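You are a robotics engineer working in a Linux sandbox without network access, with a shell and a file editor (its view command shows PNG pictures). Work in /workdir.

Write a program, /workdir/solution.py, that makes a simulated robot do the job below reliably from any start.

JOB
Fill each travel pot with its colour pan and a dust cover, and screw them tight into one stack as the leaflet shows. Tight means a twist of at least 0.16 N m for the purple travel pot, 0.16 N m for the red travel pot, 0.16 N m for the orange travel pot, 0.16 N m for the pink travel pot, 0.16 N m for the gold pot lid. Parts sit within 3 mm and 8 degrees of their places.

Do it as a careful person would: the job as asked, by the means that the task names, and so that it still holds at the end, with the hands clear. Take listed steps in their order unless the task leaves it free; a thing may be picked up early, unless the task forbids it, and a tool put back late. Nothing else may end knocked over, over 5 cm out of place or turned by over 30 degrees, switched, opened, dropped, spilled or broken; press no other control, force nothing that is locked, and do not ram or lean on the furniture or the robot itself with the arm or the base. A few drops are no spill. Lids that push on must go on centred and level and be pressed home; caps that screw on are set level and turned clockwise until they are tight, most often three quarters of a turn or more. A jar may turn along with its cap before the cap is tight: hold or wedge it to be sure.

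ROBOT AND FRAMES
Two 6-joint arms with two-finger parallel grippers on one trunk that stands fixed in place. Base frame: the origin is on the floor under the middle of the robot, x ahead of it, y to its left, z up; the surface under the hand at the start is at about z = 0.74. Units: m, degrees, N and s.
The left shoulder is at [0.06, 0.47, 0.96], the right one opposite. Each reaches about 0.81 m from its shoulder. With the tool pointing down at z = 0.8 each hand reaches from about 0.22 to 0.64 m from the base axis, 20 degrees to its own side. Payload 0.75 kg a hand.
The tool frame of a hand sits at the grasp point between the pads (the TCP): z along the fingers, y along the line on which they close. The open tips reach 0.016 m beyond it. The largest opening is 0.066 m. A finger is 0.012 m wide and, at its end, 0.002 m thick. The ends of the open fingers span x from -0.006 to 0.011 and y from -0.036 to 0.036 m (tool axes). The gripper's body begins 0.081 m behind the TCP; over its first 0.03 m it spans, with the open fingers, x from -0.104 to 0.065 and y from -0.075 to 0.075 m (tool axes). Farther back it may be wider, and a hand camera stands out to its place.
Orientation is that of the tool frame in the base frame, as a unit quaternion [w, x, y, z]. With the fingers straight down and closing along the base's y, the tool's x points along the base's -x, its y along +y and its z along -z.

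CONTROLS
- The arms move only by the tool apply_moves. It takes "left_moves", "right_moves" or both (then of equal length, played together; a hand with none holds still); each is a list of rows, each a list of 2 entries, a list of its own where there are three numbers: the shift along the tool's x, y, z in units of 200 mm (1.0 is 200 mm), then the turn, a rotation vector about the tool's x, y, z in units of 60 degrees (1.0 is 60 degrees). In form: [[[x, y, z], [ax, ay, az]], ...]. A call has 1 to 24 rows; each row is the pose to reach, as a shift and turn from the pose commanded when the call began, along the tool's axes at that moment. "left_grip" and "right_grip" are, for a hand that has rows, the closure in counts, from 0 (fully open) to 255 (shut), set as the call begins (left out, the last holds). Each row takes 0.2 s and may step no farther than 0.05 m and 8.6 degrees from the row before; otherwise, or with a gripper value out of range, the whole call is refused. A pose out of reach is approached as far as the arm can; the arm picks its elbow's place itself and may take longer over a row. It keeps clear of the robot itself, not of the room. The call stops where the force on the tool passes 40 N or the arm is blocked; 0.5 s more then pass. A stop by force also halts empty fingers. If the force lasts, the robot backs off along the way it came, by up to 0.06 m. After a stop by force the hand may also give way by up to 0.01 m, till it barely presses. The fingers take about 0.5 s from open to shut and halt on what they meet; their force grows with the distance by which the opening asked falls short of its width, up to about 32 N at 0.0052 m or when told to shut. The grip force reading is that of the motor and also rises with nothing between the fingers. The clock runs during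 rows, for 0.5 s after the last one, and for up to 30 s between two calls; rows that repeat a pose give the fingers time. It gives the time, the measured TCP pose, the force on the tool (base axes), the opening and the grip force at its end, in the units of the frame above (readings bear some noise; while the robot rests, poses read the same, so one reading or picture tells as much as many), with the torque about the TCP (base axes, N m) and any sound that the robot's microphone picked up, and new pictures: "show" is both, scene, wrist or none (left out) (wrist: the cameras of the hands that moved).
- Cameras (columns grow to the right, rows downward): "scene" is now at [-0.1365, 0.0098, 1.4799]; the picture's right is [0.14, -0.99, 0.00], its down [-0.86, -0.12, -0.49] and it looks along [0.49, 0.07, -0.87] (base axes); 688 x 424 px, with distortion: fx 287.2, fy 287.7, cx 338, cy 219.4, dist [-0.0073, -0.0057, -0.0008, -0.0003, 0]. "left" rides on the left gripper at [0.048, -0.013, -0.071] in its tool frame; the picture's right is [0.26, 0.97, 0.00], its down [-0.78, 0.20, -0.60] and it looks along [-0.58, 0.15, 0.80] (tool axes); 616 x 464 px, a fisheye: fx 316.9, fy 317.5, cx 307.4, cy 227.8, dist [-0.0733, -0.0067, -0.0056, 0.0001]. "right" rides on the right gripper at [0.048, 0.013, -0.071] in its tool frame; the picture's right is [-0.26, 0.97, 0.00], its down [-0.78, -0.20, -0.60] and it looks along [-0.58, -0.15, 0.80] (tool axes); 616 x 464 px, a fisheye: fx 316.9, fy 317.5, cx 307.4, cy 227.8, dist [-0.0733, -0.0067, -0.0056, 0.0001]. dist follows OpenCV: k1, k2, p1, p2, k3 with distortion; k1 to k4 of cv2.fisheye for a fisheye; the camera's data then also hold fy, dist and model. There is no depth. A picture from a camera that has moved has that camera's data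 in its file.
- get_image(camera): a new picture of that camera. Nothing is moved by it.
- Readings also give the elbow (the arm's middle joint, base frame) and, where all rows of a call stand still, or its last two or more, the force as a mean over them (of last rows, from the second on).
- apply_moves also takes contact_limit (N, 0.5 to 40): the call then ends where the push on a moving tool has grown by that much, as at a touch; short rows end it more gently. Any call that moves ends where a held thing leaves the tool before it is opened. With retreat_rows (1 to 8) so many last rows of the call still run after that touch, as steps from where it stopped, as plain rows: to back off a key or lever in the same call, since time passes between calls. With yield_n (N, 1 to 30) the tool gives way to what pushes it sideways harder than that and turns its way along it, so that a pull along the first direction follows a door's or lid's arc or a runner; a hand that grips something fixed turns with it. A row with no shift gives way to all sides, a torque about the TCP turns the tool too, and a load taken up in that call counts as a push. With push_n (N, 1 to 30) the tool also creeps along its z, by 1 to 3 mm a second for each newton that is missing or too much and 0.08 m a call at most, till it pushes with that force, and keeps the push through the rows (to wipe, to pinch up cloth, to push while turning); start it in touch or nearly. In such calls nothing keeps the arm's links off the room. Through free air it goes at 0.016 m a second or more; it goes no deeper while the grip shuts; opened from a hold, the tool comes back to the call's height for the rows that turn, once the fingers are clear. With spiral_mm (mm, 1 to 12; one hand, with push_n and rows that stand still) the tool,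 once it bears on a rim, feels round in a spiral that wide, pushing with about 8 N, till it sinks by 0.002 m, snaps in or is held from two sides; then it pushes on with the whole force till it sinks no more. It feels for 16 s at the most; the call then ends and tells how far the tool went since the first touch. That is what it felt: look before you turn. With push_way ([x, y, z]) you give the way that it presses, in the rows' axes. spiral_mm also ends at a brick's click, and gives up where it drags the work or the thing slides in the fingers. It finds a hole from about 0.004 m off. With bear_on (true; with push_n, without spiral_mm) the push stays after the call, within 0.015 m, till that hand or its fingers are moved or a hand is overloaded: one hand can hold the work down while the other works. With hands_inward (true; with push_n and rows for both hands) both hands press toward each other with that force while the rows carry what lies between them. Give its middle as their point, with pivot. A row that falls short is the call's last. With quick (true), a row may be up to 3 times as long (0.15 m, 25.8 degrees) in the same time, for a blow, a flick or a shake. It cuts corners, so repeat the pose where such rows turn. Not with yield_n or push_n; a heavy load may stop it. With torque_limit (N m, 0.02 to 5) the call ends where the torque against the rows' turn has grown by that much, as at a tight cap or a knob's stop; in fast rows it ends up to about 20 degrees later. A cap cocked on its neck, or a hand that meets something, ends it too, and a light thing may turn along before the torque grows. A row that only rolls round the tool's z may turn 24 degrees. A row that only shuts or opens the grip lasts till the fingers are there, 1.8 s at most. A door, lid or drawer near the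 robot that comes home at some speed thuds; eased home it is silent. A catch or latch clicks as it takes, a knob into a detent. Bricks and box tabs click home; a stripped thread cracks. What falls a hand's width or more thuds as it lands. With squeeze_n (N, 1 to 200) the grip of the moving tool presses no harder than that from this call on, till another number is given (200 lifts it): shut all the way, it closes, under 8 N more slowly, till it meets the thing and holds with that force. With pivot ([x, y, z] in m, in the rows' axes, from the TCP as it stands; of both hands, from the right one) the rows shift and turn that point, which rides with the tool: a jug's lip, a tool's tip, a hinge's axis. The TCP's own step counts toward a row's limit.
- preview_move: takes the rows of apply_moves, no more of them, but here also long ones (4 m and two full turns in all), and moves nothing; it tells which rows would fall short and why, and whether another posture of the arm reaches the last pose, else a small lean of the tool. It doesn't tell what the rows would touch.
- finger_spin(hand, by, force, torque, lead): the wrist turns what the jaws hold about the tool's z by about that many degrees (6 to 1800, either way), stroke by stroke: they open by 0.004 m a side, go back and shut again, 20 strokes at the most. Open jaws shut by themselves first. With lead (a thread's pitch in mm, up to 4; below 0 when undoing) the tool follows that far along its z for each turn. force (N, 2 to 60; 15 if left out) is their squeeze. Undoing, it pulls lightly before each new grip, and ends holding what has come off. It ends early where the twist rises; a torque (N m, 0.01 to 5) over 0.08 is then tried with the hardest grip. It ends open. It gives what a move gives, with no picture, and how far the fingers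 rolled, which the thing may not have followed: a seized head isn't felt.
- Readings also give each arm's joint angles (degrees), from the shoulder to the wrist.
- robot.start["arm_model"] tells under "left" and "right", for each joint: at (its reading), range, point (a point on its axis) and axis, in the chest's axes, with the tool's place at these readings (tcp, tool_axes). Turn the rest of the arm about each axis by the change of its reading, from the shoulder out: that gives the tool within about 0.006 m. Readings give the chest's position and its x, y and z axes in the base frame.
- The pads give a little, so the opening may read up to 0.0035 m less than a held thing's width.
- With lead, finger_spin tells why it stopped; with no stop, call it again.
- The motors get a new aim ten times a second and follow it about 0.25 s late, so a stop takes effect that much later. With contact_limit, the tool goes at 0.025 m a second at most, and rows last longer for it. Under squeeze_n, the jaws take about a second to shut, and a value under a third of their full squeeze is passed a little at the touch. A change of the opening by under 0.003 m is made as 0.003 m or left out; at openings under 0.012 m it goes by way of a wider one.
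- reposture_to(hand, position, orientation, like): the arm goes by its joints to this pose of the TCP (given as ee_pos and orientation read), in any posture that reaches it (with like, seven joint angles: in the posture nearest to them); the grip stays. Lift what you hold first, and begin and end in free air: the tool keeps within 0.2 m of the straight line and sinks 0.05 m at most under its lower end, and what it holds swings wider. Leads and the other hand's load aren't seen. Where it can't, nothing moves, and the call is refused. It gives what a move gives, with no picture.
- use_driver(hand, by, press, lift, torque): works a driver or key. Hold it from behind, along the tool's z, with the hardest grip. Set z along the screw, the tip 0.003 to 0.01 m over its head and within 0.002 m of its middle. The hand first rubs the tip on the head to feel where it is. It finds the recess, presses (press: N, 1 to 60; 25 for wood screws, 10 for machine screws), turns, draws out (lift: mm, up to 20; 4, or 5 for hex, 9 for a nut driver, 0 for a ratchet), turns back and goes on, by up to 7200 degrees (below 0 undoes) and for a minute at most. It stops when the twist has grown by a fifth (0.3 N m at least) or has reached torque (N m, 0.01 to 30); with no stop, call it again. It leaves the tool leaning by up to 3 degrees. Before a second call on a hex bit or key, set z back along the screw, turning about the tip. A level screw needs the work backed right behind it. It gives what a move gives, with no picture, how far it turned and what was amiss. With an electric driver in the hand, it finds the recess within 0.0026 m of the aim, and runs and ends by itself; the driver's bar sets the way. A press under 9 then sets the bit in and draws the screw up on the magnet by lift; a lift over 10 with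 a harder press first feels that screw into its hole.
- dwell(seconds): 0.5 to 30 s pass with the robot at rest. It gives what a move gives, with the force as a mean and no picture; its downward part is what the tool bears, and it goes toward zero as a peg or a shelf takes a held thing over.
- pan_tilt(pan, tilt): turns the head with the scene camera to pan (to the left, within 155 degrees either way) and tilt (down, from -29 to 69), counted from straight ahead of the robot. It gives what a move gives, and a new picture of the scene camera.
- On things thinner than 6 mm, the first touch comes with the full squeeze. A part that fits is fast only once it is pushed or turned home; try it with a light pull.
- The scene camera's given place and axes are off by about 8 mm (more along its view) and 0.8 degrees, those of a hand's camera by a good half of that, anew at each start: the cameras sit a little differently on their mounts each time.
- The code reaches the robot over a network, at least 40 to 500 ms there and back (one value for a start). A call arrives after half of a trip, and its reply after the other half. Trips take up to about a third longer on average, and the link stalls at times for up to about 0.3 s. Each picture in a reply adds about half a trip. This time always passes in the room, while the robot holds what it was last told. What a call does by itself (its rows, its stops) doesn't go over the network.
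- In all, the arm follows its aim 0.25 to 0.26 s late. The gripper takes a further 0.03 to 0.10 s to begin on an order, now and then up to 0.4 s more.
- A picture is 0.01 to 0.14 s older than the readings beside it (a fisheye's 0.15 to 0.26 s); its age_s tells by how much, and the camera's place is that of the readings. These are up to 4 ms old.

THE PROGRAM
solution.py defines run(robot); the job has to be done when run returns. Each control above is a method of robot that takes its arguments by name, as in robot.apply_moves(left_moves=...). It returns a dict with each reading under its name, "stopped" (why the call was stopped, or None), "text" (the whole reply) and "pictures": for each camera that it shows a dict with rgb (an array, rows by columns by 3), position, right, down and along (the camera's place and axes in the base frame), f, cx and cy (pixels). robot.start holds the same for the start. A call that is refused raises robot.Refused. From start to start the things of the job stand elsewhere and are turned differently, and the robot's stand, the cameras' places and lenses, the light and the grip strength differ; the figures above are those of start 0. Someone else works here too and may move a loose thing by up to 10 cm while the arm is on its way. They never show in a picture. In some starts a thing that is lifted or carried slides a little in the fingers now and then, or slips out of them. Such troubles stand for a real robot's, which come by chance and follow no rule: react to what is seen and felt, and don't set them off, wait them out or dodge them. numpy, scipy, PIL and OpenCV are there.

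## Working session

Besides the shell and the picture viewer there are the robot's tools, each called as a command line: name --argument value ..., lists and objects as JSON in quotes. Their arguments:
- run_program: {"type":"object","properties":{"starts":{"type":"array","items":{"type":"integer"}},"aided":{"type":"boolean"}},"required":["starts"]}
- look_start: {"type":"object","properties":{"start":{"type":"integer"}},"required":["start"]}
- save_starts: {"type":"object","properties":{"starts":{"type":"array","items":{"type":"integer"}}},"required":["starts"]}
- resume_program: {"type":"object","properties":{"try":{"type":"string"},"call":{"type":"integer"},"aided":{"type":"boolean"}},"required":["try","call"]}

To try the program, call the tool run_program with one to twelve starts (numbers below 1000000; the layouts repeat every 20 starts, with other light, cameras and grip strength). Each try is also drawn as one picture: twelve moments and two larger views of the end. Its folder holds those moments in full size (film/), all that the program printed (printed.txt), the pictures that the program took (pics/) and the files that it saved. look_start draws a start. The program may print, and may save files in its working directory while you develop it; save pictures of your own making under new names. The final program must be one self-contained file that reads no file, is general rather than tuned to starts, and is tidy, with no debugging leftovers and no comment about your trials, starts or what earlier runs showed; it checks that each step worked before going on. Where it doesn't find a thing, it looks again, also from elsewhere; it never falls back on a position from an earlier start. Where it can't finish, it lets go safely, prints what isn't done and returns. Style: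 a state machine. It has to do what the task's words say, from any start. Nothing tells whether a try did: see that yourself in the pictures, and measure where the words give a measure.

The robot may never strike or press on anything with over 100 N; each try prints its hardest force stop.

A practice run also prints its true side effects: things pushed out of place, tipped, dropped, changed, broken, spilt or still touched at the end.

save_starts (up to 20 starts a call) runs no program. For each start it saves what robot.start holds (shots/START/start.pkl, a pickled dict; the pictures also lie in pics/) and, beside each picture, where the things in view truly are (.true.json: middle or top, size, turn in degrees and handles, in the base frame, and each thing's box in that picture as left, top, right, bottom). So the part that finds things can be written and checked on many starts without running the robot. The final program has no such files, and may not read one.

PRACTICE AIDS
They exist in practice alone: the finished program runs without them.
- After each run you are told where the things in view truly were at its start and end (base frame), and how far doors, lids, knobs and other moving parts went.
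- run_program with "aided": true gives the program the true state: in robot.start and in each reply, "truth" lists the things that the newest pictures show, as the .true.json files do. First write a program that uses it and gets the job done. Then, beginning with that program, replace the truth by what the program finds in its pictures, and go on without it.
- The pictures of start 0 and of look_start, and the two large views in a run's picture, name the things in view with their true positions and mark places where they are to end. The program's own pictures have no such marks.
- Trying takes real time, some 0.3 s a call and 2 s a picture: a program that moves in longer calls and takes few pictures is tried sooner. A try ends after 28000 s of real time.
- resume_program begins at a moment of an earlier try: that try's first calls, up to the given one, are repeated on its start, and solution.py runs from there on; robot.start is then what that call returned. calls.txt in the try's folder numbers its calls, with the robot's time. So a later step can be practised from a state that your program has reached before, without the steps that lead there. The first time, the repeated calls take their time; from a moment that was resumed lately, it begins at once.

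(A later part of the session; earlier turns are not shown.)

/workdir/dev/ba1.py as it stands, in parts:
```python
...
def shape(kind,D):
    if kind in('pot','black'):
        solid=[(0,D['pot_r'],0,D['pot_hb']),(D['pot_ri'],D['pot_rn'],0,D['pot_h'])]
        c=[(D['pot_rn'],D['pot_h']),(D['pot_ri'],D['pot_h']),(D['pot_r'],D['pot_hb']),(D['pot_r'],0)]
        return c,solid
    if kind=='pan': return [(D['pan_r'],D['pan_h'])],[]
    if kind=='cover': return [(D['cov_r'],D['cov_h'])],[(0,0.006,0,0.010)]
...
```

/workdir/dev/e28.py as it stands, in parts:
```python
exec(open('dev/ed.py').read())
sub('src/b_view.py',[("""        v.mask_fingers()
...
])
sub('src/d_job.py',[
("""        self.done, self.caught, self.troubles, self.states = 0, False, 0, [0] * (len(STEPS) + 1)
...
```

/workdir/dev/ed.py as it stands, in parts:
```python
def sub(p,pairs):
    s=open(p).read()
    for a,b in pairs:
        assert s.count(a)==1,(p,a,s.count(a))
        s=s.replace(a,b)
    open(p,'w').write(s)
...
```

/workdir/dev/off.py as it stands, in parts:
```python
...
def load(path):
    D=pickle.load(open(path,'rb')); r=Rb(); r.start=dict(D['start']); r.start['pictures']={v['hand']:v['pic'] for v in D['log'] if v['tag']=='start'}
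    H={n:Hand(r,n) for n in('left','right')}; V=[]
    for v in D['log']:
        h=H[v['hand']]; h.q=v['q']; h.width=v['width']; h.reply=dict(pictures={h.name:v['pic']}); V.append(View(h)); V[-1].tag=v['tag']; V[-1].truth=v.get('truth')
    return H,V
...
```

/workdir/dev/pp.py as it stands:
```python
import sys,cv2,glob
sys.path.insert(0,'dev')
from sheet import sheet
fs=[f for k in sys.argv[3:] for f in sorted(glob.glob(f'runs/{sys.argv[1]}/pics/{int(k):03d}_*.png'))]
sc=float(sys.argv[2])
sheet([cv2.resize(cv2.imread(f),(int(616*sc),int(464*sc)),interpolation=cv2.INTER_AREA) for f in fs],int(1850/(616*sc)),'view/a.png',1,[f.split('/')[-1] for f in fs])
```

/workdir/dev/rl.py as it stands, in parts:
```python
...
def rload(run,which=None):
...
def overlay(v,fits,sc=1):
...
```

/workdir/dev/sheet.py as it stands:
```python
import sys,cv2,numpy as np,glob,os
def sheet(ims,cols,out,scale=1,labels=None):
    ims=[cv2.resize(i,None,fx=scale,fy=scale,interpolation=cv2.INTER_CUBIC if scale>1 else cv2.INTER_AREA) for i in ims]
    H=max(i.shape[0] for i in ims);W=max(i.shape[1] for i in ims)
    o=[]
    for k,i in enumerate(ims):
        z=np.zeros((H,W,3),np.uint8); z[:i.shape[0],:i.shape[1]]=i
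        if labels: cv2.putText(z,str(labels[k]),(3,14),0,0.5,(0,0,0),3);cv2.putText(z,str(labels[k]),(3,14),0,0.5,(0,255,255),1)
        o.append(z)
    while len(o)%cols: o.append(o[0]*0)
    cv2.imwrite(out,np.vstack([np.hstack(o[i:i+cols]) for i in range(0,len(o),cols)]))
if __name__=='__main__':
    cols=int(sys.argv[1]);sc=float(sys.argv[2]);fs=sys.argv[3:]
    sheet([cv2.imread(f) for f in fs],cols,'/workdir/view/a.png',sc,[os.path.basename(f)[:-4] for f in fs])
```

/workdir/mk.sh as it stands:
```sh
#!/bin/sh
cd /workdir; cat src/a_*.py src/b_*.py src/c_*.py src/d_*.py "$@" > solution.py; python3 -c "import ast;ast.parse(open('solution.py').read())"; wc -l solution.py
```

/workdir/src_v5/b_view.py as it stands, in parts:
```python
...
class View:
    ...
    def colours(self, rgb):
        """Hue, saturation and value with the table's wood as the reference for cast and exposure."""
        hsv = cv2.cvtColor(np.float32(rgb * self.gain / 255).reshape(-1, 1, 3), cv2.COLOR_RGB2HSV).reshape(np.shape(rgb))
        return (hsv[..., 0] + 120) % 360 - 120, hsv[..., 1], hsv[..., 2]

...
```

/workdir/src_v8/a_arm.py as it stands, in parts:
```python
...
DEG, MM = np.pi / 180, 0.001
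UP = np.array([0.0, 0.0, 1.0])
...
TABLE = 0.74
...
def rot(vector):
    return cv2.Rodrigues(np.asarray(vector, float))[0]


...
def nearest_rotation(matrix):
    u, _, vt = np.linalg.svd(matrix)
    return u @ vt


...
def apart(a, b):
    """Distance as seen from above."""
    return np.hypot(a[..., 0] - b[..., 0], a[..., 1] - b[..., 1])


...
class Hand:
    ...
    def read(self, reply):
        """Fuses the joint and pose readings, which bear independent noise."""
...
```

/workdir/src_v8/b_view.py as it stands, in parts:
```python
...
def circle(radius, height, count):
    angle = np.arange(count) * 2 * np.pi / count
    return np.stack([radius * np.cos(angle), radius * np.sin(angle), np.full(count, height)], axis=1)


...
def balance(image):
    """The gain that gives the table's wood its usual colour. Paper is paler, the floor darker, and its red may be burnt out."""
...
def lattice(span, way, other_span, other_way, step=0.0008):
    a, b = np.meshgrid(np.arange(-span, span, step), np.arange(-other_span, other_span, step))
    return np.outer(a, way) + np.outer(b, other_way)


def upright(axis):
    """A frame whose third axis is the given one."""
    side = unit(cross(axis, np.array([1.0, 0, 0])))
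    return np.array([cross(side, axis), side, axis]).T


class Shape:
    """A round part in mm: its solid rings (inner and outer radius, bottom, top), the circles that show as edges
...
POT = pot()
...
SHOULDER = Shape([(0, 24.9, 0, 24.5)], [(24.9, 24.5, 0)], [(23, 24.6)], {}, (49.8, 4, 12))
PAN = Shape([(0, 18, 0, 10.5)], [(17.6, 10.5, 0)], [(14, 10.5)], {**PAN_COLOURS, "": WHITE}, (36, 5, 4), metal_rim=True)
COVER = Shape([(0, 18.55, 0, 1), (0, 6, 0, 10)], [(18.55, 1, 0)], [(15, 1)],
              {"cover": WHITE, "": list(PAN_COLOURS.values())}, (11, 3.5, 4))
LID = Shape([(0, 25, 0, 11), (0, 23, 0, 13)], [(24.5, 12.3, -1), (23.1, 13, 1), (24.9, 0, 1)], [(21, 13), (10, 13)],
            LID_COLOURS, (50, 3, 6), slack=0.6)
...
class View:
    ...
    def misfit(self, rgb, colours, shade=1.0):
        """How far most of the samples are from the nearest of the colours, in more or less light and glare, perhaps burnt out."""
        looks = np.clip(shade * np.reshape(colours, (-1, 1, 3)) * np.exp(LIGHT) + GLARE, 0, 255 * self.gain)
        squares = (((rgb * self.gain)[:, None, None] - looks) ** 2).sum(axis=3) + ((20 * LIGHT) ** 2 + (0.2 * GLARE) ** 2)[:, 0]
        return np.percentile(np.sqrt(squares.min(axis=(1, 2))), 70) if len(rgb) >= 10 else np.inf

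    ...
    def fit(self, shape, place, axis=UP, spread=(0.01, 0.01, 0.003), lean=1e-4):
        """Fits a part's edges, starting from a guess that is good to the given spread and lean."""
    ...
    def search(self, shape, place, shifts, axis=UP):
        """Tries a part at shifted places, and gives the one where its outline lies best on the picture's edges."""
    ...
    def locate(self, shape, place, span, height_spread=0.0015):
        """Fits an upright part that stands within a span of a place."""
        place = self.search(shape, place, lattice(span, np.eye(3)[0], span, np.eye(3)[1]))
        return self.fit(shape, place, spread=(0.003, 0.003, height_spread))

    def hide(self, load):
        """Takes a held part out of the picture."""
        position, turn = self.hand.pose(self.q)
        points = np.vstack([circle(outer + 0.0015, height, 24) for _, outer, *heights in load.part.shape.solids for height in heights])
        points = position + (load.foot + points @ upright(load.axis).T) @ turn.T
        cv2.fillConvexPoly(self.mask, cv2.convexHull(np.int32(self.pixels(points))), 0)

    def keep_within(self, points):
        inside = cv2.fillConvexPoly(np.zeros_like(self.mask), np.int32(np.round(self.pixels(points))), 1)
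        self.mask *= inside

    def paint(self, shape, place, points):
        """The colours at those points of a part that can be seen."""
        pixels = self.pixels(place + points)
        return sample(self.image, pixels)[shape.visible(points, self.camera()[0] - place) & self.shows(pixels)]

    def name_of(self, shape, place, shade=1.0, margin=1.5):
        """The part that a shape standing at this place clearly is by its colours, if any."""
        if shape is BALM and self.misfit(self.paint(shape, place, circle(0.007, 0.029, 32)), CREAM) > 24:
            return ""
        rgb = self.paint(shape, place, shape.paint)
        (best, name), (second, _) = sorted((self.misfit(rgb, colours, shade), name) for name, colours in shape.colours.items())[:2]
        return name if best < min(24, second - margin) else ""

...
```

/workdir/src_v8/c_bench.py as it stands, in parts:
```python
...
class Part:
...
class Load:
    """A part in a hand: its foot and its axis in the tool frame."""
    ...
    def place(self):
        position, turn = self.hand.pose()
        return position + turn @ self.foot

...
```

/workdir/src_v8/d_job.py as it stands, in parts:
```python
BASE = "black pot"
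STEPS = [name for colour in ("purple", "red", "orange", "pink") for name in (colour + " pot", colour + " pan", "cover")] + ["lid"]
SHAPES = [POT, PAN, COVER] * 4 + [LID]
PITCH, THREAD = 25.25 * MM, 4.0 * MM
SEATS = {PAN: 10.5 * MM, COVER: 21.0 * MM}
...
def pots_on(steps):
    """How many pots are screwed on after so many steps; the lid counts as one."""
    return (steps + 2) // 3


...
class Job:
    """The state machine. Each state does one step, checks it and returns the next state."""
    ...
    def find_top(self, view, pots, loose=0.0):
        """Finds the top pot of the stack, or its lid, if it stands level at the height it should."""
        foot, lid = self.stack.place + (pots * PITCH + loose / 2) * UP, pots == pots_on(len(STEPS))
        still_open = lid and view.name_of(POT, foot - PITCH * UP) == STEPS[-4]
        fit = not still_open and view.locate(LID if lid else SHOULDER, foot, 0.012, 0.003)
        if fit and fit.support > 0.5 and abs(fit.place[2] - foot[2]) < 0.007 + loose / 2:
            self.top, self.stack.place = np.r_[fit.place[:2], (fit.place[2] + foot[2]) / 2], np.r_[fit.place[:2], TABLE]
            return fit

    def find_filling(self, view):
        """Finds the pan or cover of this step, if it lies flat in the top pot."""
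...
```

View /workdir/view/b.png

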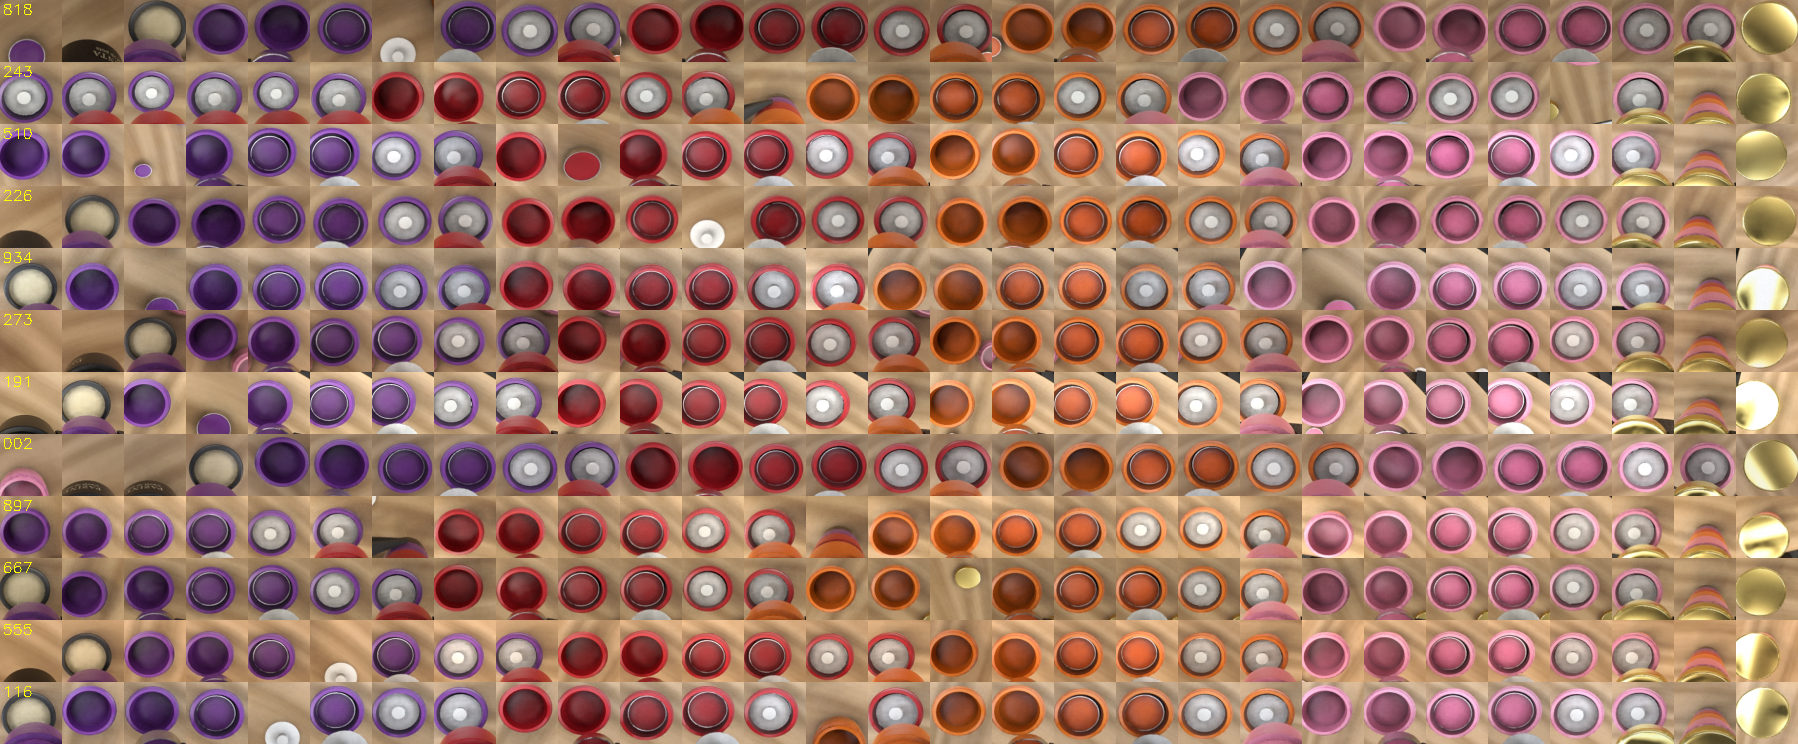

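```bash
cd /workdir; python3 - <<'E'
import cv2,sys
sys.path.insert(0,'dev')
from sheet import sheet
fs=['047_start308243/pics/438_right','047_start308243/pics/442_right','047_start308243/pics/482_right','047_start308243/pics/354_right','047_start834897/pics/404_right','047_start834897/pics/409_right','047_start834897/pics/434_right','047_start834897/pics/302_right']
sheet([cv2.resize(cv2.imread('runs/'+f+'.png')[0:160,220:380],None,fx=2.6,fy=2.6,interpolation=cv2.INTER_CUBIC) for f in fs],4,'view/a.png',1,[f[9:] for f in fs])
E
cat runs/047_start308243/pics/438_right.json | head -40; cat dev/off.py
```

```text
{"position": [0.4436, -0.0527, 0.9856], "right": [0.8931, 0.4496, 0.0154], "down": [0.3621, -0.7388, 0.5683], "along": [0.2669, -0.502, -0.8227], "f": 316.9, "cx": 307.4, "cy": 227.8, "fy": 317.5, "dist": [-0.0733, -0.0067, -0.0056, 0.0001], "model": "fisheye", "age_s": 0.247}import pickle,sys,time,glob
sys.path.insert(0,'dev')
for f in sorted(glob.glob(__import__('os').environ.get('SRC','src')+'/[a-c]_*.py')): exec(compile(open(f).read(),f,'exec'))
from sheet import sheet
np.set_printoptions(precision=2,suppress=True,linewidth=200)
LAY=pickle.load(open('dev/layouts.pkl','rb'))
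def short(n):
    if 'dust' in n: return 'cover'
    if 'gold' in n: return 'lid'
    if 'travel' in n or 'balm' in n or 'colour pan' in n: return n.split()[0]+' '+n.split()[-1]
class Rb: pass
def load(path):
    D=pickle.load(open(path,'rb')); r=Rb(); r.start=dict(D['start']); r.start['pictures']={v['hand']:v['pic'] for v in D['log'] if v['tag']=='start'}
    H={n:Hand(r,n) for n in('left','right')}; V=[]
    for v in D['log']:
        h=H[v['hand']]; h.q=v['q']; h.width=v['width']; h.reply=dict(pictures={h.name:v['pic']}); V.append(View(h)); V[-1].tag=v['tag']; V[-1].truth=v.get('truth')
    return H,V
def overlay(v,fits,sc=1,extra=None):
    im=cv2.cvtColor(np.uint8(np.clip(v.image,0,255)),cv2.COLOR_RGB2BGR); 
    im[v.mask<0.5]=im[v.mask<0.5]*0.8+[40,0,0]
    im=cv2.resize(im,None,fx=sc,fy=sc,interpolation=cv2.INTER_CUBIC)
    for f in fits:
        side=unit(cross(f.axis,np.array([1.,0,0]))); T=np.array([cross(side,f.axis),side,f.axis]).T
        P=f.shape.outline(T.T@(v.camera()[0]-f.place),int(30*sc))@T.T+f.place
        uv=(v.pixels(P)+0.5)*sc-0.5
        for u in uv: cv2.circle(im,tuple(np.round(u*16).astype(int).tolist()),8,(0,255,0),-1,cv2.LINE_AA,4)
        cv2.putText(im,'%s %.2f'%(f.name,f.support),tuple((uv.min(0)-[0,4]).astype(int).tolist()),0,0.45,(255,0,0),1,cv2.LINE_AA)
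    return im
```

View /workdir/view/a.png

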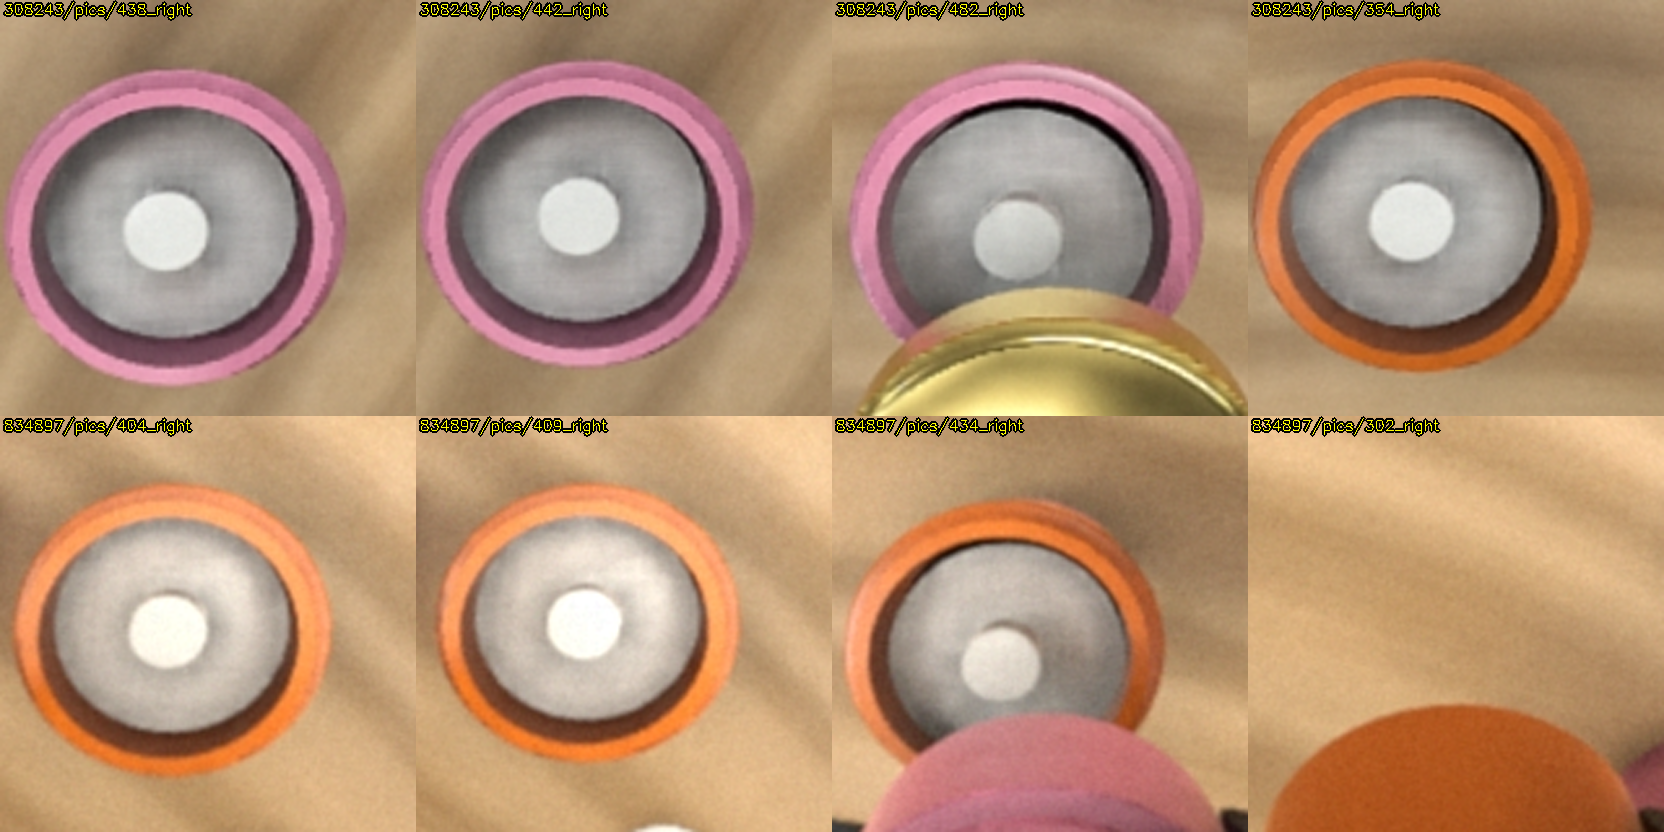

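```bash
cd /workdir; cat > dev/w7.py <<'E'
exec(open('dev/rl.py').read().split("if __name__")[0])
import os,collections
R=collections.defaultdict(list); W=[]
for r in sys.argv[1:]:
    r=r.split('/')[-1]+'/'
    if not os.path.exists('runs/'+r+'log.pkl'): continue
    try: H,V=rload(r,lambda k,v:v['tag'] in('inspect',) and v['done']%3!=0)
    except Exception as e: continue
    for k,v in V.items():
        L=v.log; d=L['done']; shape=SHAPES[d]
        j=Job.__new__(Job); j.done=d; j.stack=Part(BASE,POT,L['stack'].copy()); t=j.find_top(v,pots_on(d+1))
        if not t: print(r,k,'no top'); continue
        v.keep_within(j.top+circle(0.0185,POT.height,40)); seat=j.top+SEATS[shape]*UP
        f=v.locate(shape,seat,0.002,0.003)
        if not f: print(r,k,'no fit'); continue
        rgb=v.paint(shape,f.place,shape.paint); m={n:v.misfit(rgb,c,0.68) for n,c in shape.colours.items()}; own=m.pop(STEPS[d])
        row=[t.support,f.support,1000*(f.place[2]-seat[2]),1000*apart(f.place,seat),own,min(m.values())-own,len(rgb)]
        R[STEPS[d].split()[-1]].append(row)
        if shape is COVER: W.append((f.support,own,r,k,cv2.resize(overlay(v,[f],3)[:480,660:1140],None,fx=.62,fy=.62,interpolation=cv2.INTER_AREA),row))
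for k,a in sorted(R.items()):
    a=np.array(a,float); print(k,len(a),'rows: top, support, dz, dxy, misfit, margin, n'); print(np.percentile(a,[0,1,5,50,95,99,100],axis=0).round(2).T)
S=sorted(W,key=lambda w:w[0])[:12]+sorted(W,key=lambda w:-w[1])[:6]
sheet([w[4] for w in S],6,'view/a.png',1,[f'{w[2][-5:]}{w[3]} s{w[0]:.2f} m{w[1]:.0f} z{w[5][2]:.1f}' for w in S])
E
timeout 570 python3 dev/w7.py runs/02[7-9]* runs/03* runs/04* 2>&1 | tail -30
```

```text
cover 260 rows: top, support, dz, dxy, misfit, margin, n
[[ 0.73  0.77  0.81  0.93  1.    1.    1.  ]
 [ 0.64  0.78  0.85  0.98  1.    1.    1.  ]
 [-1.33 -0.95 -0.6   0.06  1.12  2.33  3.16]
 [ 0.01  0.09  0.15  0.64  1.14  1.28  1.62]
 [ 3.59  4.74  5.47  6.64  8.6   9.63  9.75]
 [ 6.17  9.2  25.62 30.88 36.99 38.44 38.99]
 [32.   32.   32.   32.   32.   32.   32.  ]]
pan 260 rows: top, support, dz, dxy, misfit, margin, n
[[ 0.75  0.79  0.82  0.93  1.    1.    1.  ]
 [ 0.68  0.84  0.94  1.    1.    1.    1.  ]
 [-1.46 -1.03 -0.45  0.48  1.3   1.63  1.94]
 [ 0.11  0.14  0.24  0.96  1.59  1.72  1.82]
 [ 4.97  5.28  5.82  8.53 11.83 12.75 14.64]
 [ 9.   10.01 12.06 16.7  32.55 37.24 40.4 ]
 [32.   32.   32.   32.   32.   32.   32.  ]]
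```

View /workdir/view/a.png

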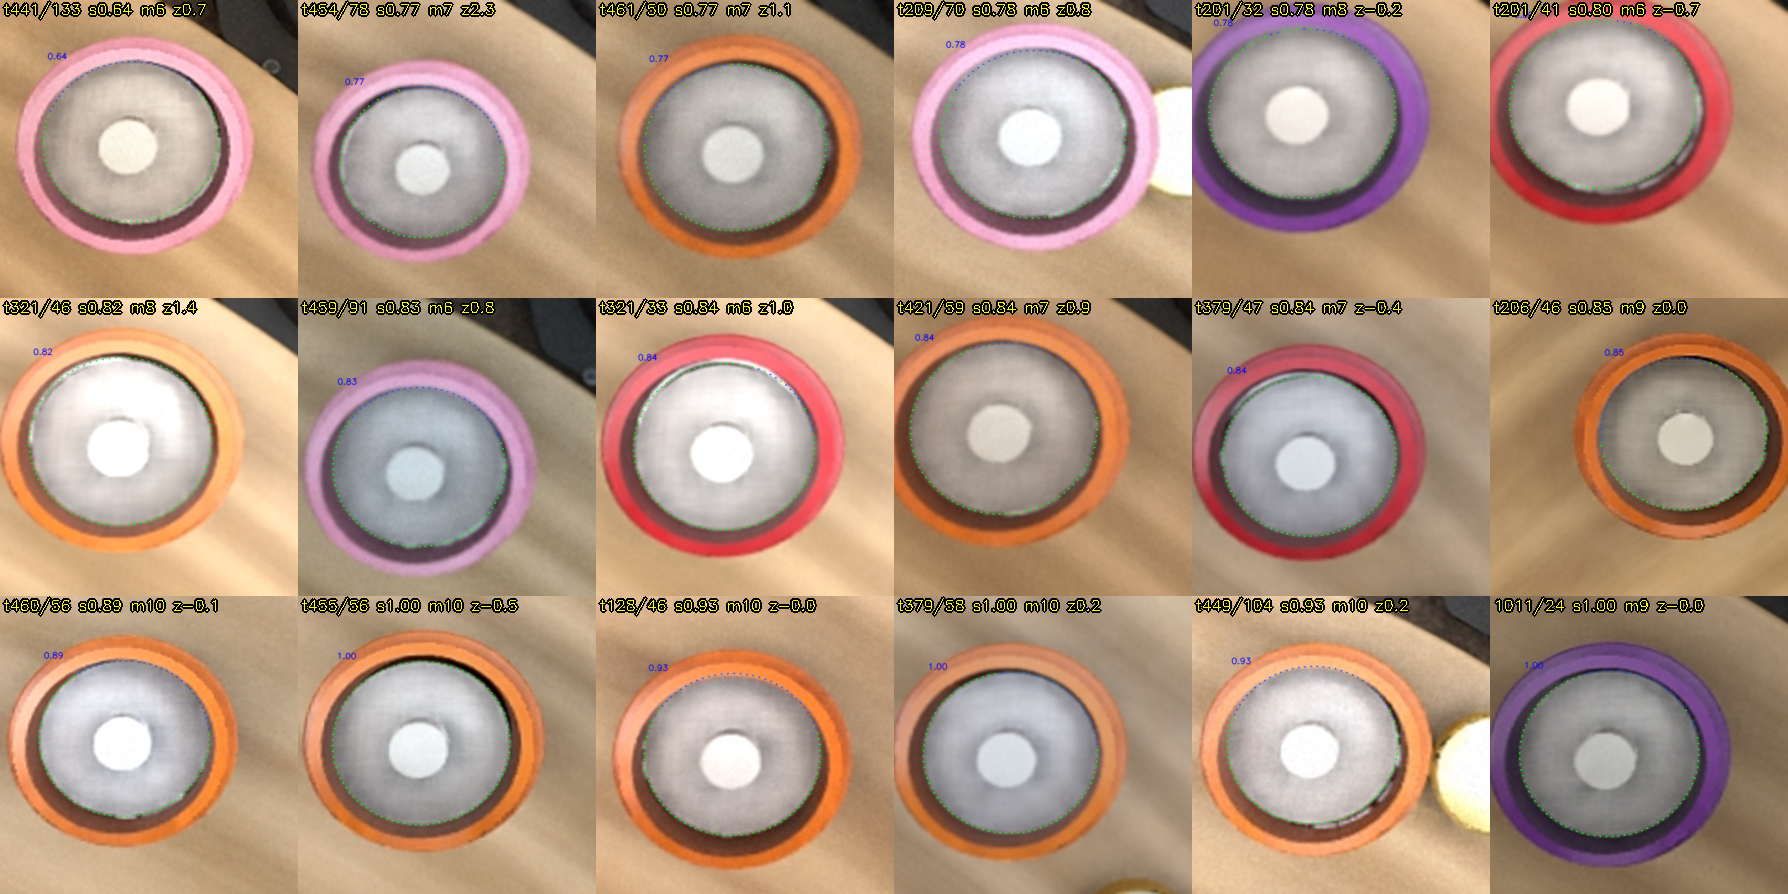

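```bash
cd /workdir; cat > dev/w8.py <<'E'
exec(open('dev/rl.py').read().split("if __name__")[0])
import json
class FV(View):
    def __init__(s,f):
        j=json.load(open(f+'.json')); s.rgb=cv2.imread(f+'.png')[...,::-1].copy()
        s.focal=np.array([j['f'],j['fy']]); s.centre=np.array([j['cx']+.9,j['cy']+.3]); s.dist=j['dist']
        s.image=cv2.GaussianBlur(s.rgb.astype(np.float32),(0,0),.7); s.gain=balance(s.image); s.mask=np.ones(s.image.shape[:2],np.float32)
        s.cam=np.array(j['position']),nearest_rotation(np.array([j['right'],j['down'],j['along']]).T)
    def camera(s): return s.cam
RING=Shape([(0,24.9,0,24.5),(19.25,21.8,0,31.3)],[(19.25,31.3,0),(21.8,31.3,0),(24.9,24.5,0)],[(23,24.6)],{},(49.8,4,12))
def setup(f,xy,d):
    v=FV(f); foot=np.r_[xy,TABLE+pots_on(d+1)*PITCH]; best=None
    for dz in np.arange(-.02,.021,.003):
        p=v.search(RING,foot+dz*UP,lattice(.035,np.eye(3)[0],.035,np.eye(3)[1]))
        g=v.fit(RING,p,UP,(.004,)*3,.1); g=g and v.fit(RING,g.place,g.axis,(.004,)*3,.1)
        if g and (not best or g.support>best.support): best=g
    T=upright(best.axis); v.cam=foot+T.T@(v.cam[0]-best.place),T.T@v.cam[1]
    print(f,'ring',round(best.support,2),'eye',1000*(v.cam[0]-foot),'gain',v.gain)
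    return v,foot
if __name__=='__main__':
  rng=np.random.default_rng(0); ims=[]
  for f,xy,d in(('047_start308243/pics/438_right',(.448,-.074),11),('047_start834897/pics/404_right',(.361,-.029),8)):
    v,foot=setup('runs/'+f,xy,d); cam=v.cam; bad=0
    for t in range(60):
        Rr=rot(rng.normal(0,1.2*DEG,3)); v.cam=foot+Rr@(cam[0]-foot)+rng.normal(0,[.001,.001,.0015]),Rr@cam[1]; v.mask[:]=1
        j=Job.__new__(Job); j.done=d; j.stack=Part(BASE,POT,np.r_[xy,TABLE]); top=j.find_top(v,pots_on(d+1))
        ok=top and j.find_filling(v)
        if not ok:
            bad+=1
            if not top: print('no top'); continue
            seat=j.top+SEATS[COVER]*UP; g=v.locate(COVER,seat,.002,.003); rgb=v.paint(COVER,g.place,COVER.paint)
            if bad<7: print('top %.2f'%top.support,1000*(top.place-foot),'fill %.2f'%g.support,1000*(g.place-seat),[round(v.misfit(rgb,c,.68),1) for c in COVER.colours.values()]); ims.append(overlay(v,[top,g],3)[:480,660:1140])
    print('bad',bad)
  if ims: sheet(ims[:8],4,'view/a.png',1,['']*8)
E
python3 dev/w8.py
```

```text
runs/047_start308243/pics/438_right ring 0.95 eye [ -3.55  22.9  141.61] gain [1.15 1.11 1.08]
bad 0
runs/047_start834897/pics/404_right ring 0.8 eye [-21.15  -7.62 151.89] gain [1.06 1.06 1.09]
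bad 0
```

```bash
cd /workdir; sed -i 's/rng.normal(0,\[.001,.001,.0015\])/rng.normal(0,[.002,.002,.003])/; s/range(60)/range(300)/; s/1.2\*DEG/2*DEG/' dev/w8.py; sed -i "s/if not top: print('no top'); continue/if not top: print('no top',1000*(v.cam[0]-foot-Rr@(cam[0]-foot))); continue/" dev/w8.py; python3 dev/w8.py; python3 dev/pp.py 047_start308243 0.5 422 430 438 442; python3 dev/sum.py 04 'INSPECT(2|5|8|11) ' | grep -o 'top[0-9.]*([^)]*)' | sed 's/.*,//; s/)//' | sort -n | sed -n '1,4p;$p'
```

```text
runs/047_start308243/pics/438_right ring 0.95 eye [ -3.55  22.9  141.61] gain [1.15 1.11 1.08]
top 0.53 [-0.75  2.38 -2.6 ] fill 0.47 [1.38 0.53 0.13] [np.float64(6.4), np.float64(37.3)]
top 0.97 [ 3.35 -3.99 -2.46] fill 0.82 [-1.18  3.34  5.41] [np.float64(6.7), np.float64(36.4)]
no top [-1.02 -0.02 -4.46]
no top [-0.1   0.17 -4.46]
no top [-0.95 -3.89 -3.92]
no top [ 6.13 -0.15 -6.05]
no top [ 4.05 -0.79 -2.64]
no top [ 2.2  -0.64 -8.9 ]
no top [ 1.57 -2.59 -5.81]
no top [ 0.75 -2.29 -5.15]
no top [ 0.56  1.61 -3.68]
no top [ 0.35 -0.64 -5.71]
no top [-1.38  2.66 -3.75]
no top [-1.55 -4.84 -3.58]
no top [-4.59  0.21 -3.79]
no top [ 2.44  1.02 -5.75]
no top [ 0.35  2.38 -3.8 ]
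no top [ 2.24  1.52 -4.73]
no top [-2.45  0.58 -3.11]
no top [-0.19 -1.18 -7.54]
no top [-2.82 -1.65 -4.74]
no top [-0.73 -2.54 -4.6 ]
no top [-1.6   0.57 -4.  ]
no top [-2.61  0.41 -5.38]
no top [-1.5  -0.73 -4.04]
no top [-0.1  -0.93 -5.24]
no top [-0.11  0.48 -4.91]
no top [ 0.63  0.75 -5.81]
no top [-0.86  1.91 -3.72]
no top [-0.28  1.66 -4.29]
no top [ 2.86  2.92 -3.31]
no top [-4.81  1.81 -3.14]
no top [-1.08  0.57 -5.6 ]
no top [ 1.63  1.36 -5.25]
no top [-0.58 -1.64 -3.75]
no top [-0.12 -0.8  -4.17]
no top [-0.86  3.55 -4.53]
no top [ 2.21 -2.02 -5.69]
no top [ 3.69 -1.06 -6.23]
no top [-1.65  2.61 -4.38]
no top [ 0.45 -0.69 -6.04]
no top [ 0.61  0.27 -3.72]
no top [-1.97  1.21 -5.56]
no top [ 1.02  3.12 -3.53]
no top [-1.65  0.78 -3.82]
bad 58
runs/047_start834897/pics/404_right ring 0.8 eye [-21.15  -7.62 151.89] gain [1.06 1.06 1.09]
no top [ 1.5  -1.11 -6.06]
no top [ 0.87  3.84 -6.05]
top 0.57 [-0.35 -5.1  -2.85] fill 1.00 [-0.18 -0.26  6.76] [np.float64(6.5), np.float64(39.7)]
no top [-0.35  2.15 -6.74]
top 0.55 [ 2.89  0.11 -3.33] fill 0.56 [ 1.36  1.16 -2.28] [np.float64(6.5), np.float64(40.4)]
no top [-0.71 -0.96 -5.2 ]
no top [0.58 2.48 6.67]
no top [-2.37  0.57 -7.96]
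no top [ 0.34 -1.72 -6.59]
no top [ 0.26 -2.38 -4.5 ]
no top [ 1.09 -3.92  7.58]
no top [ 0.9   0.61 -5.76]
no top [-1.61  0.11 -5.8 ]
no top [-5.66  2.25 -6.51]
no top [-2.53 -0.66  5.08]
no top [-2.07  5.04 -5.37]
no top [-0.47 -1.22  7.68]
no top [-0.94 -2.54 -6.03]
no top [-1.47 -3.09 -5.61]
no top [ 2.29  0.64 -4.96]
bad 28
-2.5
-2.5
-2.1
-2.0
4.2
```

View /workdir/view/a.png

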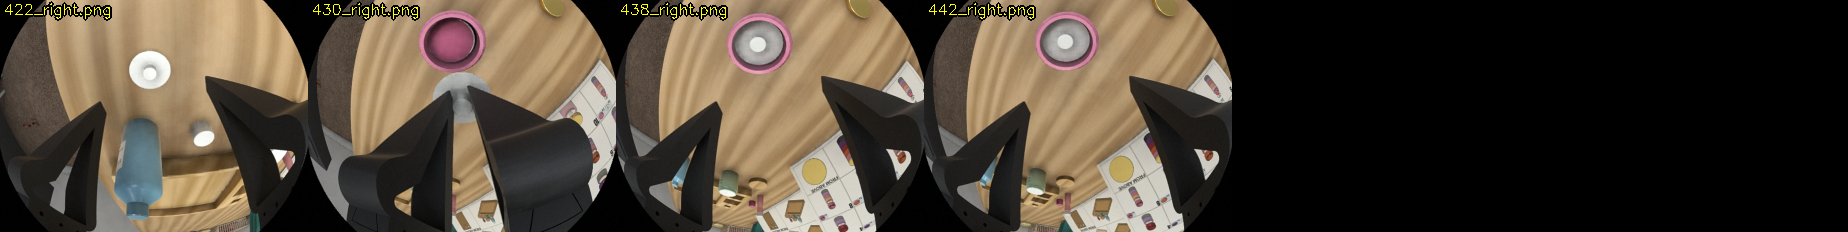

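```bash
cd /workdir; cat > dev/w9.py <<'E'
exec(open('dev/rl.py').read().split("if __name__")[0])
import os,collections
SH={'pot':POT,'pan':PAN,'cover':COVER,'lid':LID}
def top(v,place,pots,loose,hs,dz=0):
    foot,lid=place+(pots*PITCH+loose/2+dz)*UP,pots==5
    if lid and v.name_of(POT,foot-PITCH*UP)==STEPS[-4]: return None
    sh=LID if lid else SHOULDER
    shifts=np.vstack([lattice(.012,np.eye(3)[0],.012,np.eye(3)[1])+h*UP for h in hs])
    f=v.fit(sh,v.search(sh,foot,shifts),spread=(.003,)*3)
    if f and f.support>.5 and abs(f.place[2]-foot[2])<.007+loose/2: return f
R=[]
a=int(sys.argv[1])
for r in sys.argv[2:][a::2]:
    r=r.split('/')[-1]+'/'
    if not os.path.exists('runs/'+r+'log.pkl'): continue
    try: H,V=rload(r,lambda k,v:v['tag'] in('inspect','fill','set_on','try_thread','review'))
    except Exception as e: continue
    for k,v in V.items():
        L=v.log; d=L['done']; tag=L['tag']
        if tag in('fill','set_on','try_thread') and L['load']:
            ld=Load.__new__(Load); nm=L['load'][0]; ld.part=Part(nm,SH[nm.split()[-1]],None); ld.foot,ld.axis=L['load'][1:]
            nxt=[x for x in V.values()]; v.hide(ld)
        pots=pots_on(d+1) if tag=='inspect' else pots_on(d)
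        cases=[(tag+('lid' if pots==5 else ''),pots,0)]
        if tag=='inspect' and d%3==2 or tag=='review' and d%3==0: cases.append(('off' if tag=='inspect' else 'reviewon',pots+1,THREAD))
        for name,p,loose in cases:
            for dz in (0,-.003,.003):
                row=[]
                for hs in((0,),(0,-.003,.003)):
                    f=top(v,L['stack'],p,loose,hs,dz); row.append(None if not f else np.r_[f.support,1000*(f.place-L['stack']-p*PITCH*UP)])
                R.append((r,k,name,dz,row))
pickle.dump(R,open(f'/tmp/w9_{a}.pkl','wb'))
E
(timeout 570 python3 dev/w9.py 0 runs/036* runs/04[1-6]* & timeout 570 python3 dev/w9.py 1 runs/036* runs/04[1-6]* & wait) 2>&1 | tail; cat > dev/w9b.py <<'E'
import pickle,numpy as np,collections
R=sum((pickle.load(open(f'/tmp/w9_{a}.pkl','rb')) for a in(0,1)),[])
ref={(r,k,n):row for r,k,n,dz,row in R if dz==0}
G=collections.defaultdict(list)
for r,k,n,dz,row in R: G[n,dz].append((r,k,row,ref[r,k,n][0]))
for key,a in sorted(G.items()):
    s=f'{key} n{len(a)}'
    for i in(0,1):
        F=[x for x in a if x[2][i] is not None]; off=[x for x in F if x[3] is not None and np.hypot(*(x[2][i]-x[3])[1:3])>1]
        s+=f' | found {len(F)} off>1mm {len(off)}'+(' sup1%% %.2f'%np.percentile([x[2][i][0] for x in F],1) if F else '')
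    print(s)
for r,k,n,dz,row in R:
    if dz==0 and ((row[0] is None)!=(row[1] is None) or row[0] is not None and np.hypot(*(row[0]-row[1])[1:3])>1): print(r,k,n,[None if x is None else x.round(2) for x in row])
E
python3 dev/w9b.py
```

```text
('fill', -0.003) n184 | found 184 off>1mm 6 sup1% 0.68 | found 184 off>1mm 1 sup1% 0.66
('fill', 0) n184 | found 184 off>1mm 0 sup1% 0.73 | found 184 off>1mm 0 sup1% 0.73
('fill', 0.003) n184 | found 181 off>1mm 0 sup1% 0.66 | found 184 off>1mm 0 sup1% 0.73
('inspect', -0.003) n276 | found 274 off>1mm 2 sup1% 0.68 | found 276 off>1mm 7 sup1% 0.78
('inspect', 0) n276 | found 276 off>1mm 0 sup1% 0.77 | found 276 off>1mm 0 sup1% 0.76
('inspect', 0.003) n276 | found 270 off>1mm 0 sup1% 0.76 | found 275 off>1mm 0 sup1% 0.77
('inspectlid', -0.003) n23 | found 23 off>1mm 8 sup1% 0.81 | found 23 off>1mm 14 sup1% 0.82
('inspectlid', 0) n23 | found 23 off>1mm 0 sup1% 0.76 | found 23 off>1mm 8 sup1% 0.81
('inspectlid', 0.003) n23 | found 20 off>1mm 11 sup1% 0.55 | found 22 off>1mm 0 sup1% 0.76
('off', -0.003) n92 | found 1 off>1mm 0 sup1% 0.53 | found 0 off>1mm 0
('off', 0) n92 | found 0 off>1mm 0 | found 1 off>1mm 0 sup1% 0.53
('off', 0.003) n92 | found 0 off>1mm 0 | found 0 off>1mm 0
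('review', -0.003) n31 | found 28 off>1mm 0 sup1% 0.92 | found 28 off>1mm 0 sup1% 0.86
('review', 0) n31 | found 28 off>1mm 0 sup1% 0.86 | found 28 off>1mm 0 sup1% 0.86
('review', 0.003) n31 | found 28 off>1mm 0 sup1% 0.89 | found 28 off>1mm 0 sup1% 0.86
('reviewon', -0.003) n23 | found 3 off>1mm 0 sup1% 0.83 | found 3 off>1mm 0 sup1% 0.83
('reviewon', 0) n23 | found 3 off>1mm 0 sup1% 0.85 | found 3 off>1mm 0 sup1% 0.83
('reviewon', 0.003) n23 | found 3 off>1mm 0 sup1% 0.54 | found 5 off>1mm 0 sup1% 0.54
('set_on', -0.003) n130 | found 130 off>1mm 1 sup1% 0.69 | found 130 off>1mm 0 sup1% 0.75
('set_on', 0) n130 | found 130 off>1mm 0 sup1% 0.75 | found 130 off>1mm 0 sup1% 0.75
('set_on', 0.003) n130 | found 128 off>1mm 0 sup1% 0.73 | found 130 off>1mm 0 sup1% 0.75
('try_thread', -0.003) n9 | found 5 off>1mm 0 sup1% 0.83 | found 5 off>1mm 0 sup1% 0.86
('try_thread', 0) n9 | found 5 off>1mm 0 sup1% 0.82 | found 5 off>1mm 0 sup1% 0.86
('try_thread', 0.003) n9 | found 5 off>1mm 0 sup1% 0.86 | found 5 off>1mm 0 sup1% 0.82
046_start456/ 93 inspectlid [array([ 0.89, -1.58, -0.29, -1.47]), array([ 0.81, -3.05, -0.29, -2.78])]
046_start460/ 75 inspectlid [array([ 0.92, -1.27,  1.23, -2.81]), array([ 0.89, -2.7 ,  0.44, -6.06])]
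041_start81011/ 79 inspectlid [array([ 0.86, -1.44,  0.1 , -1.84]), array([ 0.93, -1.74, -1.41, -4.36])]
045_start436/ 132 inspectlid [array([ 0.86, -4.1 ,  2.21,  0.08]), array([ 0.94, -5.98,  1.4 , -5.27])]
045_start449/ 147 inspectlid [array([ 0.84, -2.79, -7.19, -2.45]), array([ 0.96, -4.23, -8.47, -4.94])]
046_start451/ 82 off [None, array([ 0.53, -5.66,  2.23, -1.02])]
046_start453/ 75 inspectlid [array([ 0.93, -5.01,  2.83, -0.22]), array([ 0.94, -5.23,  1.44, -3.96])]
046_start457/ 72 inspectlid [array([ 0.76, -2.89,  0.8 ,  0.38]), array([ 0.81, -5.03,  0.48, -4.23])]
046_start459/ 98 inspectlid [array([ 0.88, -0.92,  1.08, -1.97]), array([ 0.87, -1.5 , -0.29, -4.44])]
```

```bash
cd /workdir; python3 - <<'E'
exec(open('dev/ed.py').read())
sub('src/d_job.py',[('''        """Finds the top pot of the stack, or its lid, if it stands level at the height it should."""
''','''        """Finds the top pot of the stack, or its lid, if it stands level at about the height it should."""
'''),('''        still_open = lid and view.name_of(POT, foot - PITCH * UP) == STEPS[-4]
        fit = not still_open and view.locate(LID if lid else SHOULDER, foot, 0.012, 0.003)
        if fit and fit.support > 0.5 and abs(fit.place[2] - foot[2]) < 0.007 + loose / 2:
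            self.top, self.stack.place = np.r_[fit.place[:2], (fit.place[2] + foot[2]) / 2], np.r_[fit.place[:2], TABLE]
            return fit
''','''        if lid and view.name_of(POT, foot - PITCH * UP) == STEPS[-4]:
            return None
        for rise, least in ((0, 0.7), (-0.003, 0.7), (0.003, 0.7), (0, 0.5)):
            fit = view.locate(LID if lid else SHOULDER, foot + rise * UP, 0.012, 0.003)
            if fit and fit.support > least and abs(fit.place[2] - foot[2]) < 0.007 + loose / 2:
                self.top, self.stack.place = np.r_[fit.place[:2], (fit.place[2] + foot[2]) / 2], np.r_[fit.place[:2], TABLE]
                return fit
''')])
s=open('dev/w9.py').read()
s=s.replace("    foot,lid=place","    if len(hs)>1:\n        j=Job.__new__(Job); j.stack=Part(BASE,POT,place+dz*UP); return j.find_top(v,pots,loose)\n    foot,lid=place")
open('dev/w9.py','w').write(s)
E
(timeout 570 python3 dev/w9.py 0 runs/036* runs/04[1-6]* & timeout 570 python3 dev/w9.py 1 runs/036* runs/04[1-6]* & wait) 2>&1 | tail; python3 dev/w9b.py; python3 dev/w8.py | grep -v "no top"
```

```text
('fill', -0.003) n184 | found 184 off>1mm 6 sup1% 0.68 | found 184 off>1mm 8 sup1% 0.73
('fill', 0) n184 | found 184 off>1mm 0 sup1% 0.73 | found 184 off>1mm 0 sup1% 0.74
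('fill', 0.003) n184 | found 181 off>1mm 0 sup1% 0.66 | found 184 off>1mm 0 sup1% 0.77
('inspect', -0.003) n276 | found 274 off>1mm 2 sup1% 0.68 | found 276 off>1mm 5 sup1% 0.72
('inspect', 0) n276 | found 276 off>1mm 0 sup1% 0.77 | found 276 off>1mm 0 sup1% 0.77
('inspect', 0.003) n276 | found 270 off>1mm 0 sup1% 0.76 | found 275 off>1mm 0 sup1% 0.78
('inspectlid', -0.003) n23 | found 23 off>1mm 8 sup1% 0.81 | found 23 off>1mm 8 sup1% 0.81
('inspectlid', 0) n23 | found 23 off>1mm 0 sup1% 0.76 | found 23 off>1mm 0 sup1% 0.76
('inspectlid', 0.003) n23 | found 20 off>1mm 11 sup1% 0.55 | found 22 off>1mm 6 sup1% 0.72
('off', -0.003) n92 | found 1 off>1mm 0 sup1% 0.53 | found 1 off>1mm 0 sup1% 0.53
('off', 0) n92 | found 0 off>1mm 0 | found 0 off>1mm 0
('off', 0.003) n92 | found 0 off>1mm 0 | found 0 off>1mm 0
('review', -0.003) n31 | found 28 off>1mm 0 sup1% 0.92 | found 28 off>1mm 0 sup1% 0.92
('review', 0) n31 | found 28 off>1mm 0 sup1% 0.86 | found 28 off>1mm 0 sup1% 0.86
('review', 0.003) n31 | found 28 off>1mm 0 sup1% 0.89 | found 28 off>1mm 0 sup1% 0.89
('reviewon', -0.003) n23 | found 3 off>1mm 0 sup1% 0.83 | found 3 off>1mm 0 sup1% 0.83
('reviewon', 0) n23 | found 3 off>1mm 0 sup1% 0.85 | found 3 off>1mm 0 sup1% 0.85
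('reviewon', 0.003) n23 | found 3 off>1mm 0 sup1% 0.54 | found 4 off>1mm 0 sup1% 0.55
('set_on', -0.003) n130 | found 130 off>1mm 1 sup1% 0.69 | found 130 off>1mm 1 sup1% 0.72
('set_on', 0) n130 | found 130 off>1mm 0 sup1% 0.75 | found 130 off>1mm 0 sup1% 0.75
('set_on', 0.003) n130 | found 128 off>1mm 0 sup1% 0.73 | found 130 off>1mm 0 sup1% 0.74
('try_thread', -0.003) n9 | found 5 off>1mm 0 sup1% 0.83 | found 5 off>1mm 0 sup1% 0.83
('try_thread', 0) n9 | found 5 off>1mm 0 sup1% 0.82 | found 5 off>1mm 0 sup1% 0.82
('try_thread', 0.003) n9 | found 5 off>1mm 0 sup1% 0.86 | found 5 off>1mm 0 sup1% 0.86
runs/047_start308243/pics/438_right ring 0.95 eye [ -3.55  22.9  141.61] gain [1.15 1.11 1.08]
top 0.98 [ 3.49 -5.38 -3.46] fill 0.82 [-1.29  3.26  5.09] [np.float64(7.1), np.float64(36.4)]
top 0.93 [ 0.17 -0.88 -3.27] fill 0.81 [-1.08  3.13  6.31] [np.float64(7.4), np.float64(36.3)]
top 0.97 [ 3.35 -3.99 -2.46] fill 0.82 [-1.18  3.34  5.41] [np.float64(6.7), np.float64(36.4)]
top 0.97 [ 2.45 -1.58 -2.19] fill 0.80 [-1.35  3.13  5.69] [np.float64(7.3), np.float64(36.6)]
top 0.97 [ 1.87 -3.74 -2.83] fill 0.82 [-1.05  3.47  6.39] [np.float64(7.0), np.float64(36.6)]
bad 23
runs/047_start834897/pics/404_right ring 0.8 eye [-21.15  -7.62 151.89] gain [1.06 1.06 1.09]
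bad 6
```

```bash
cd /workdir; cp -r src src_v9; ./mk.sh; cp solution.py solution_v9.py; ./mk.sh dev/hook.py
```

```text
1481 solution.py
1565 solution.py
```

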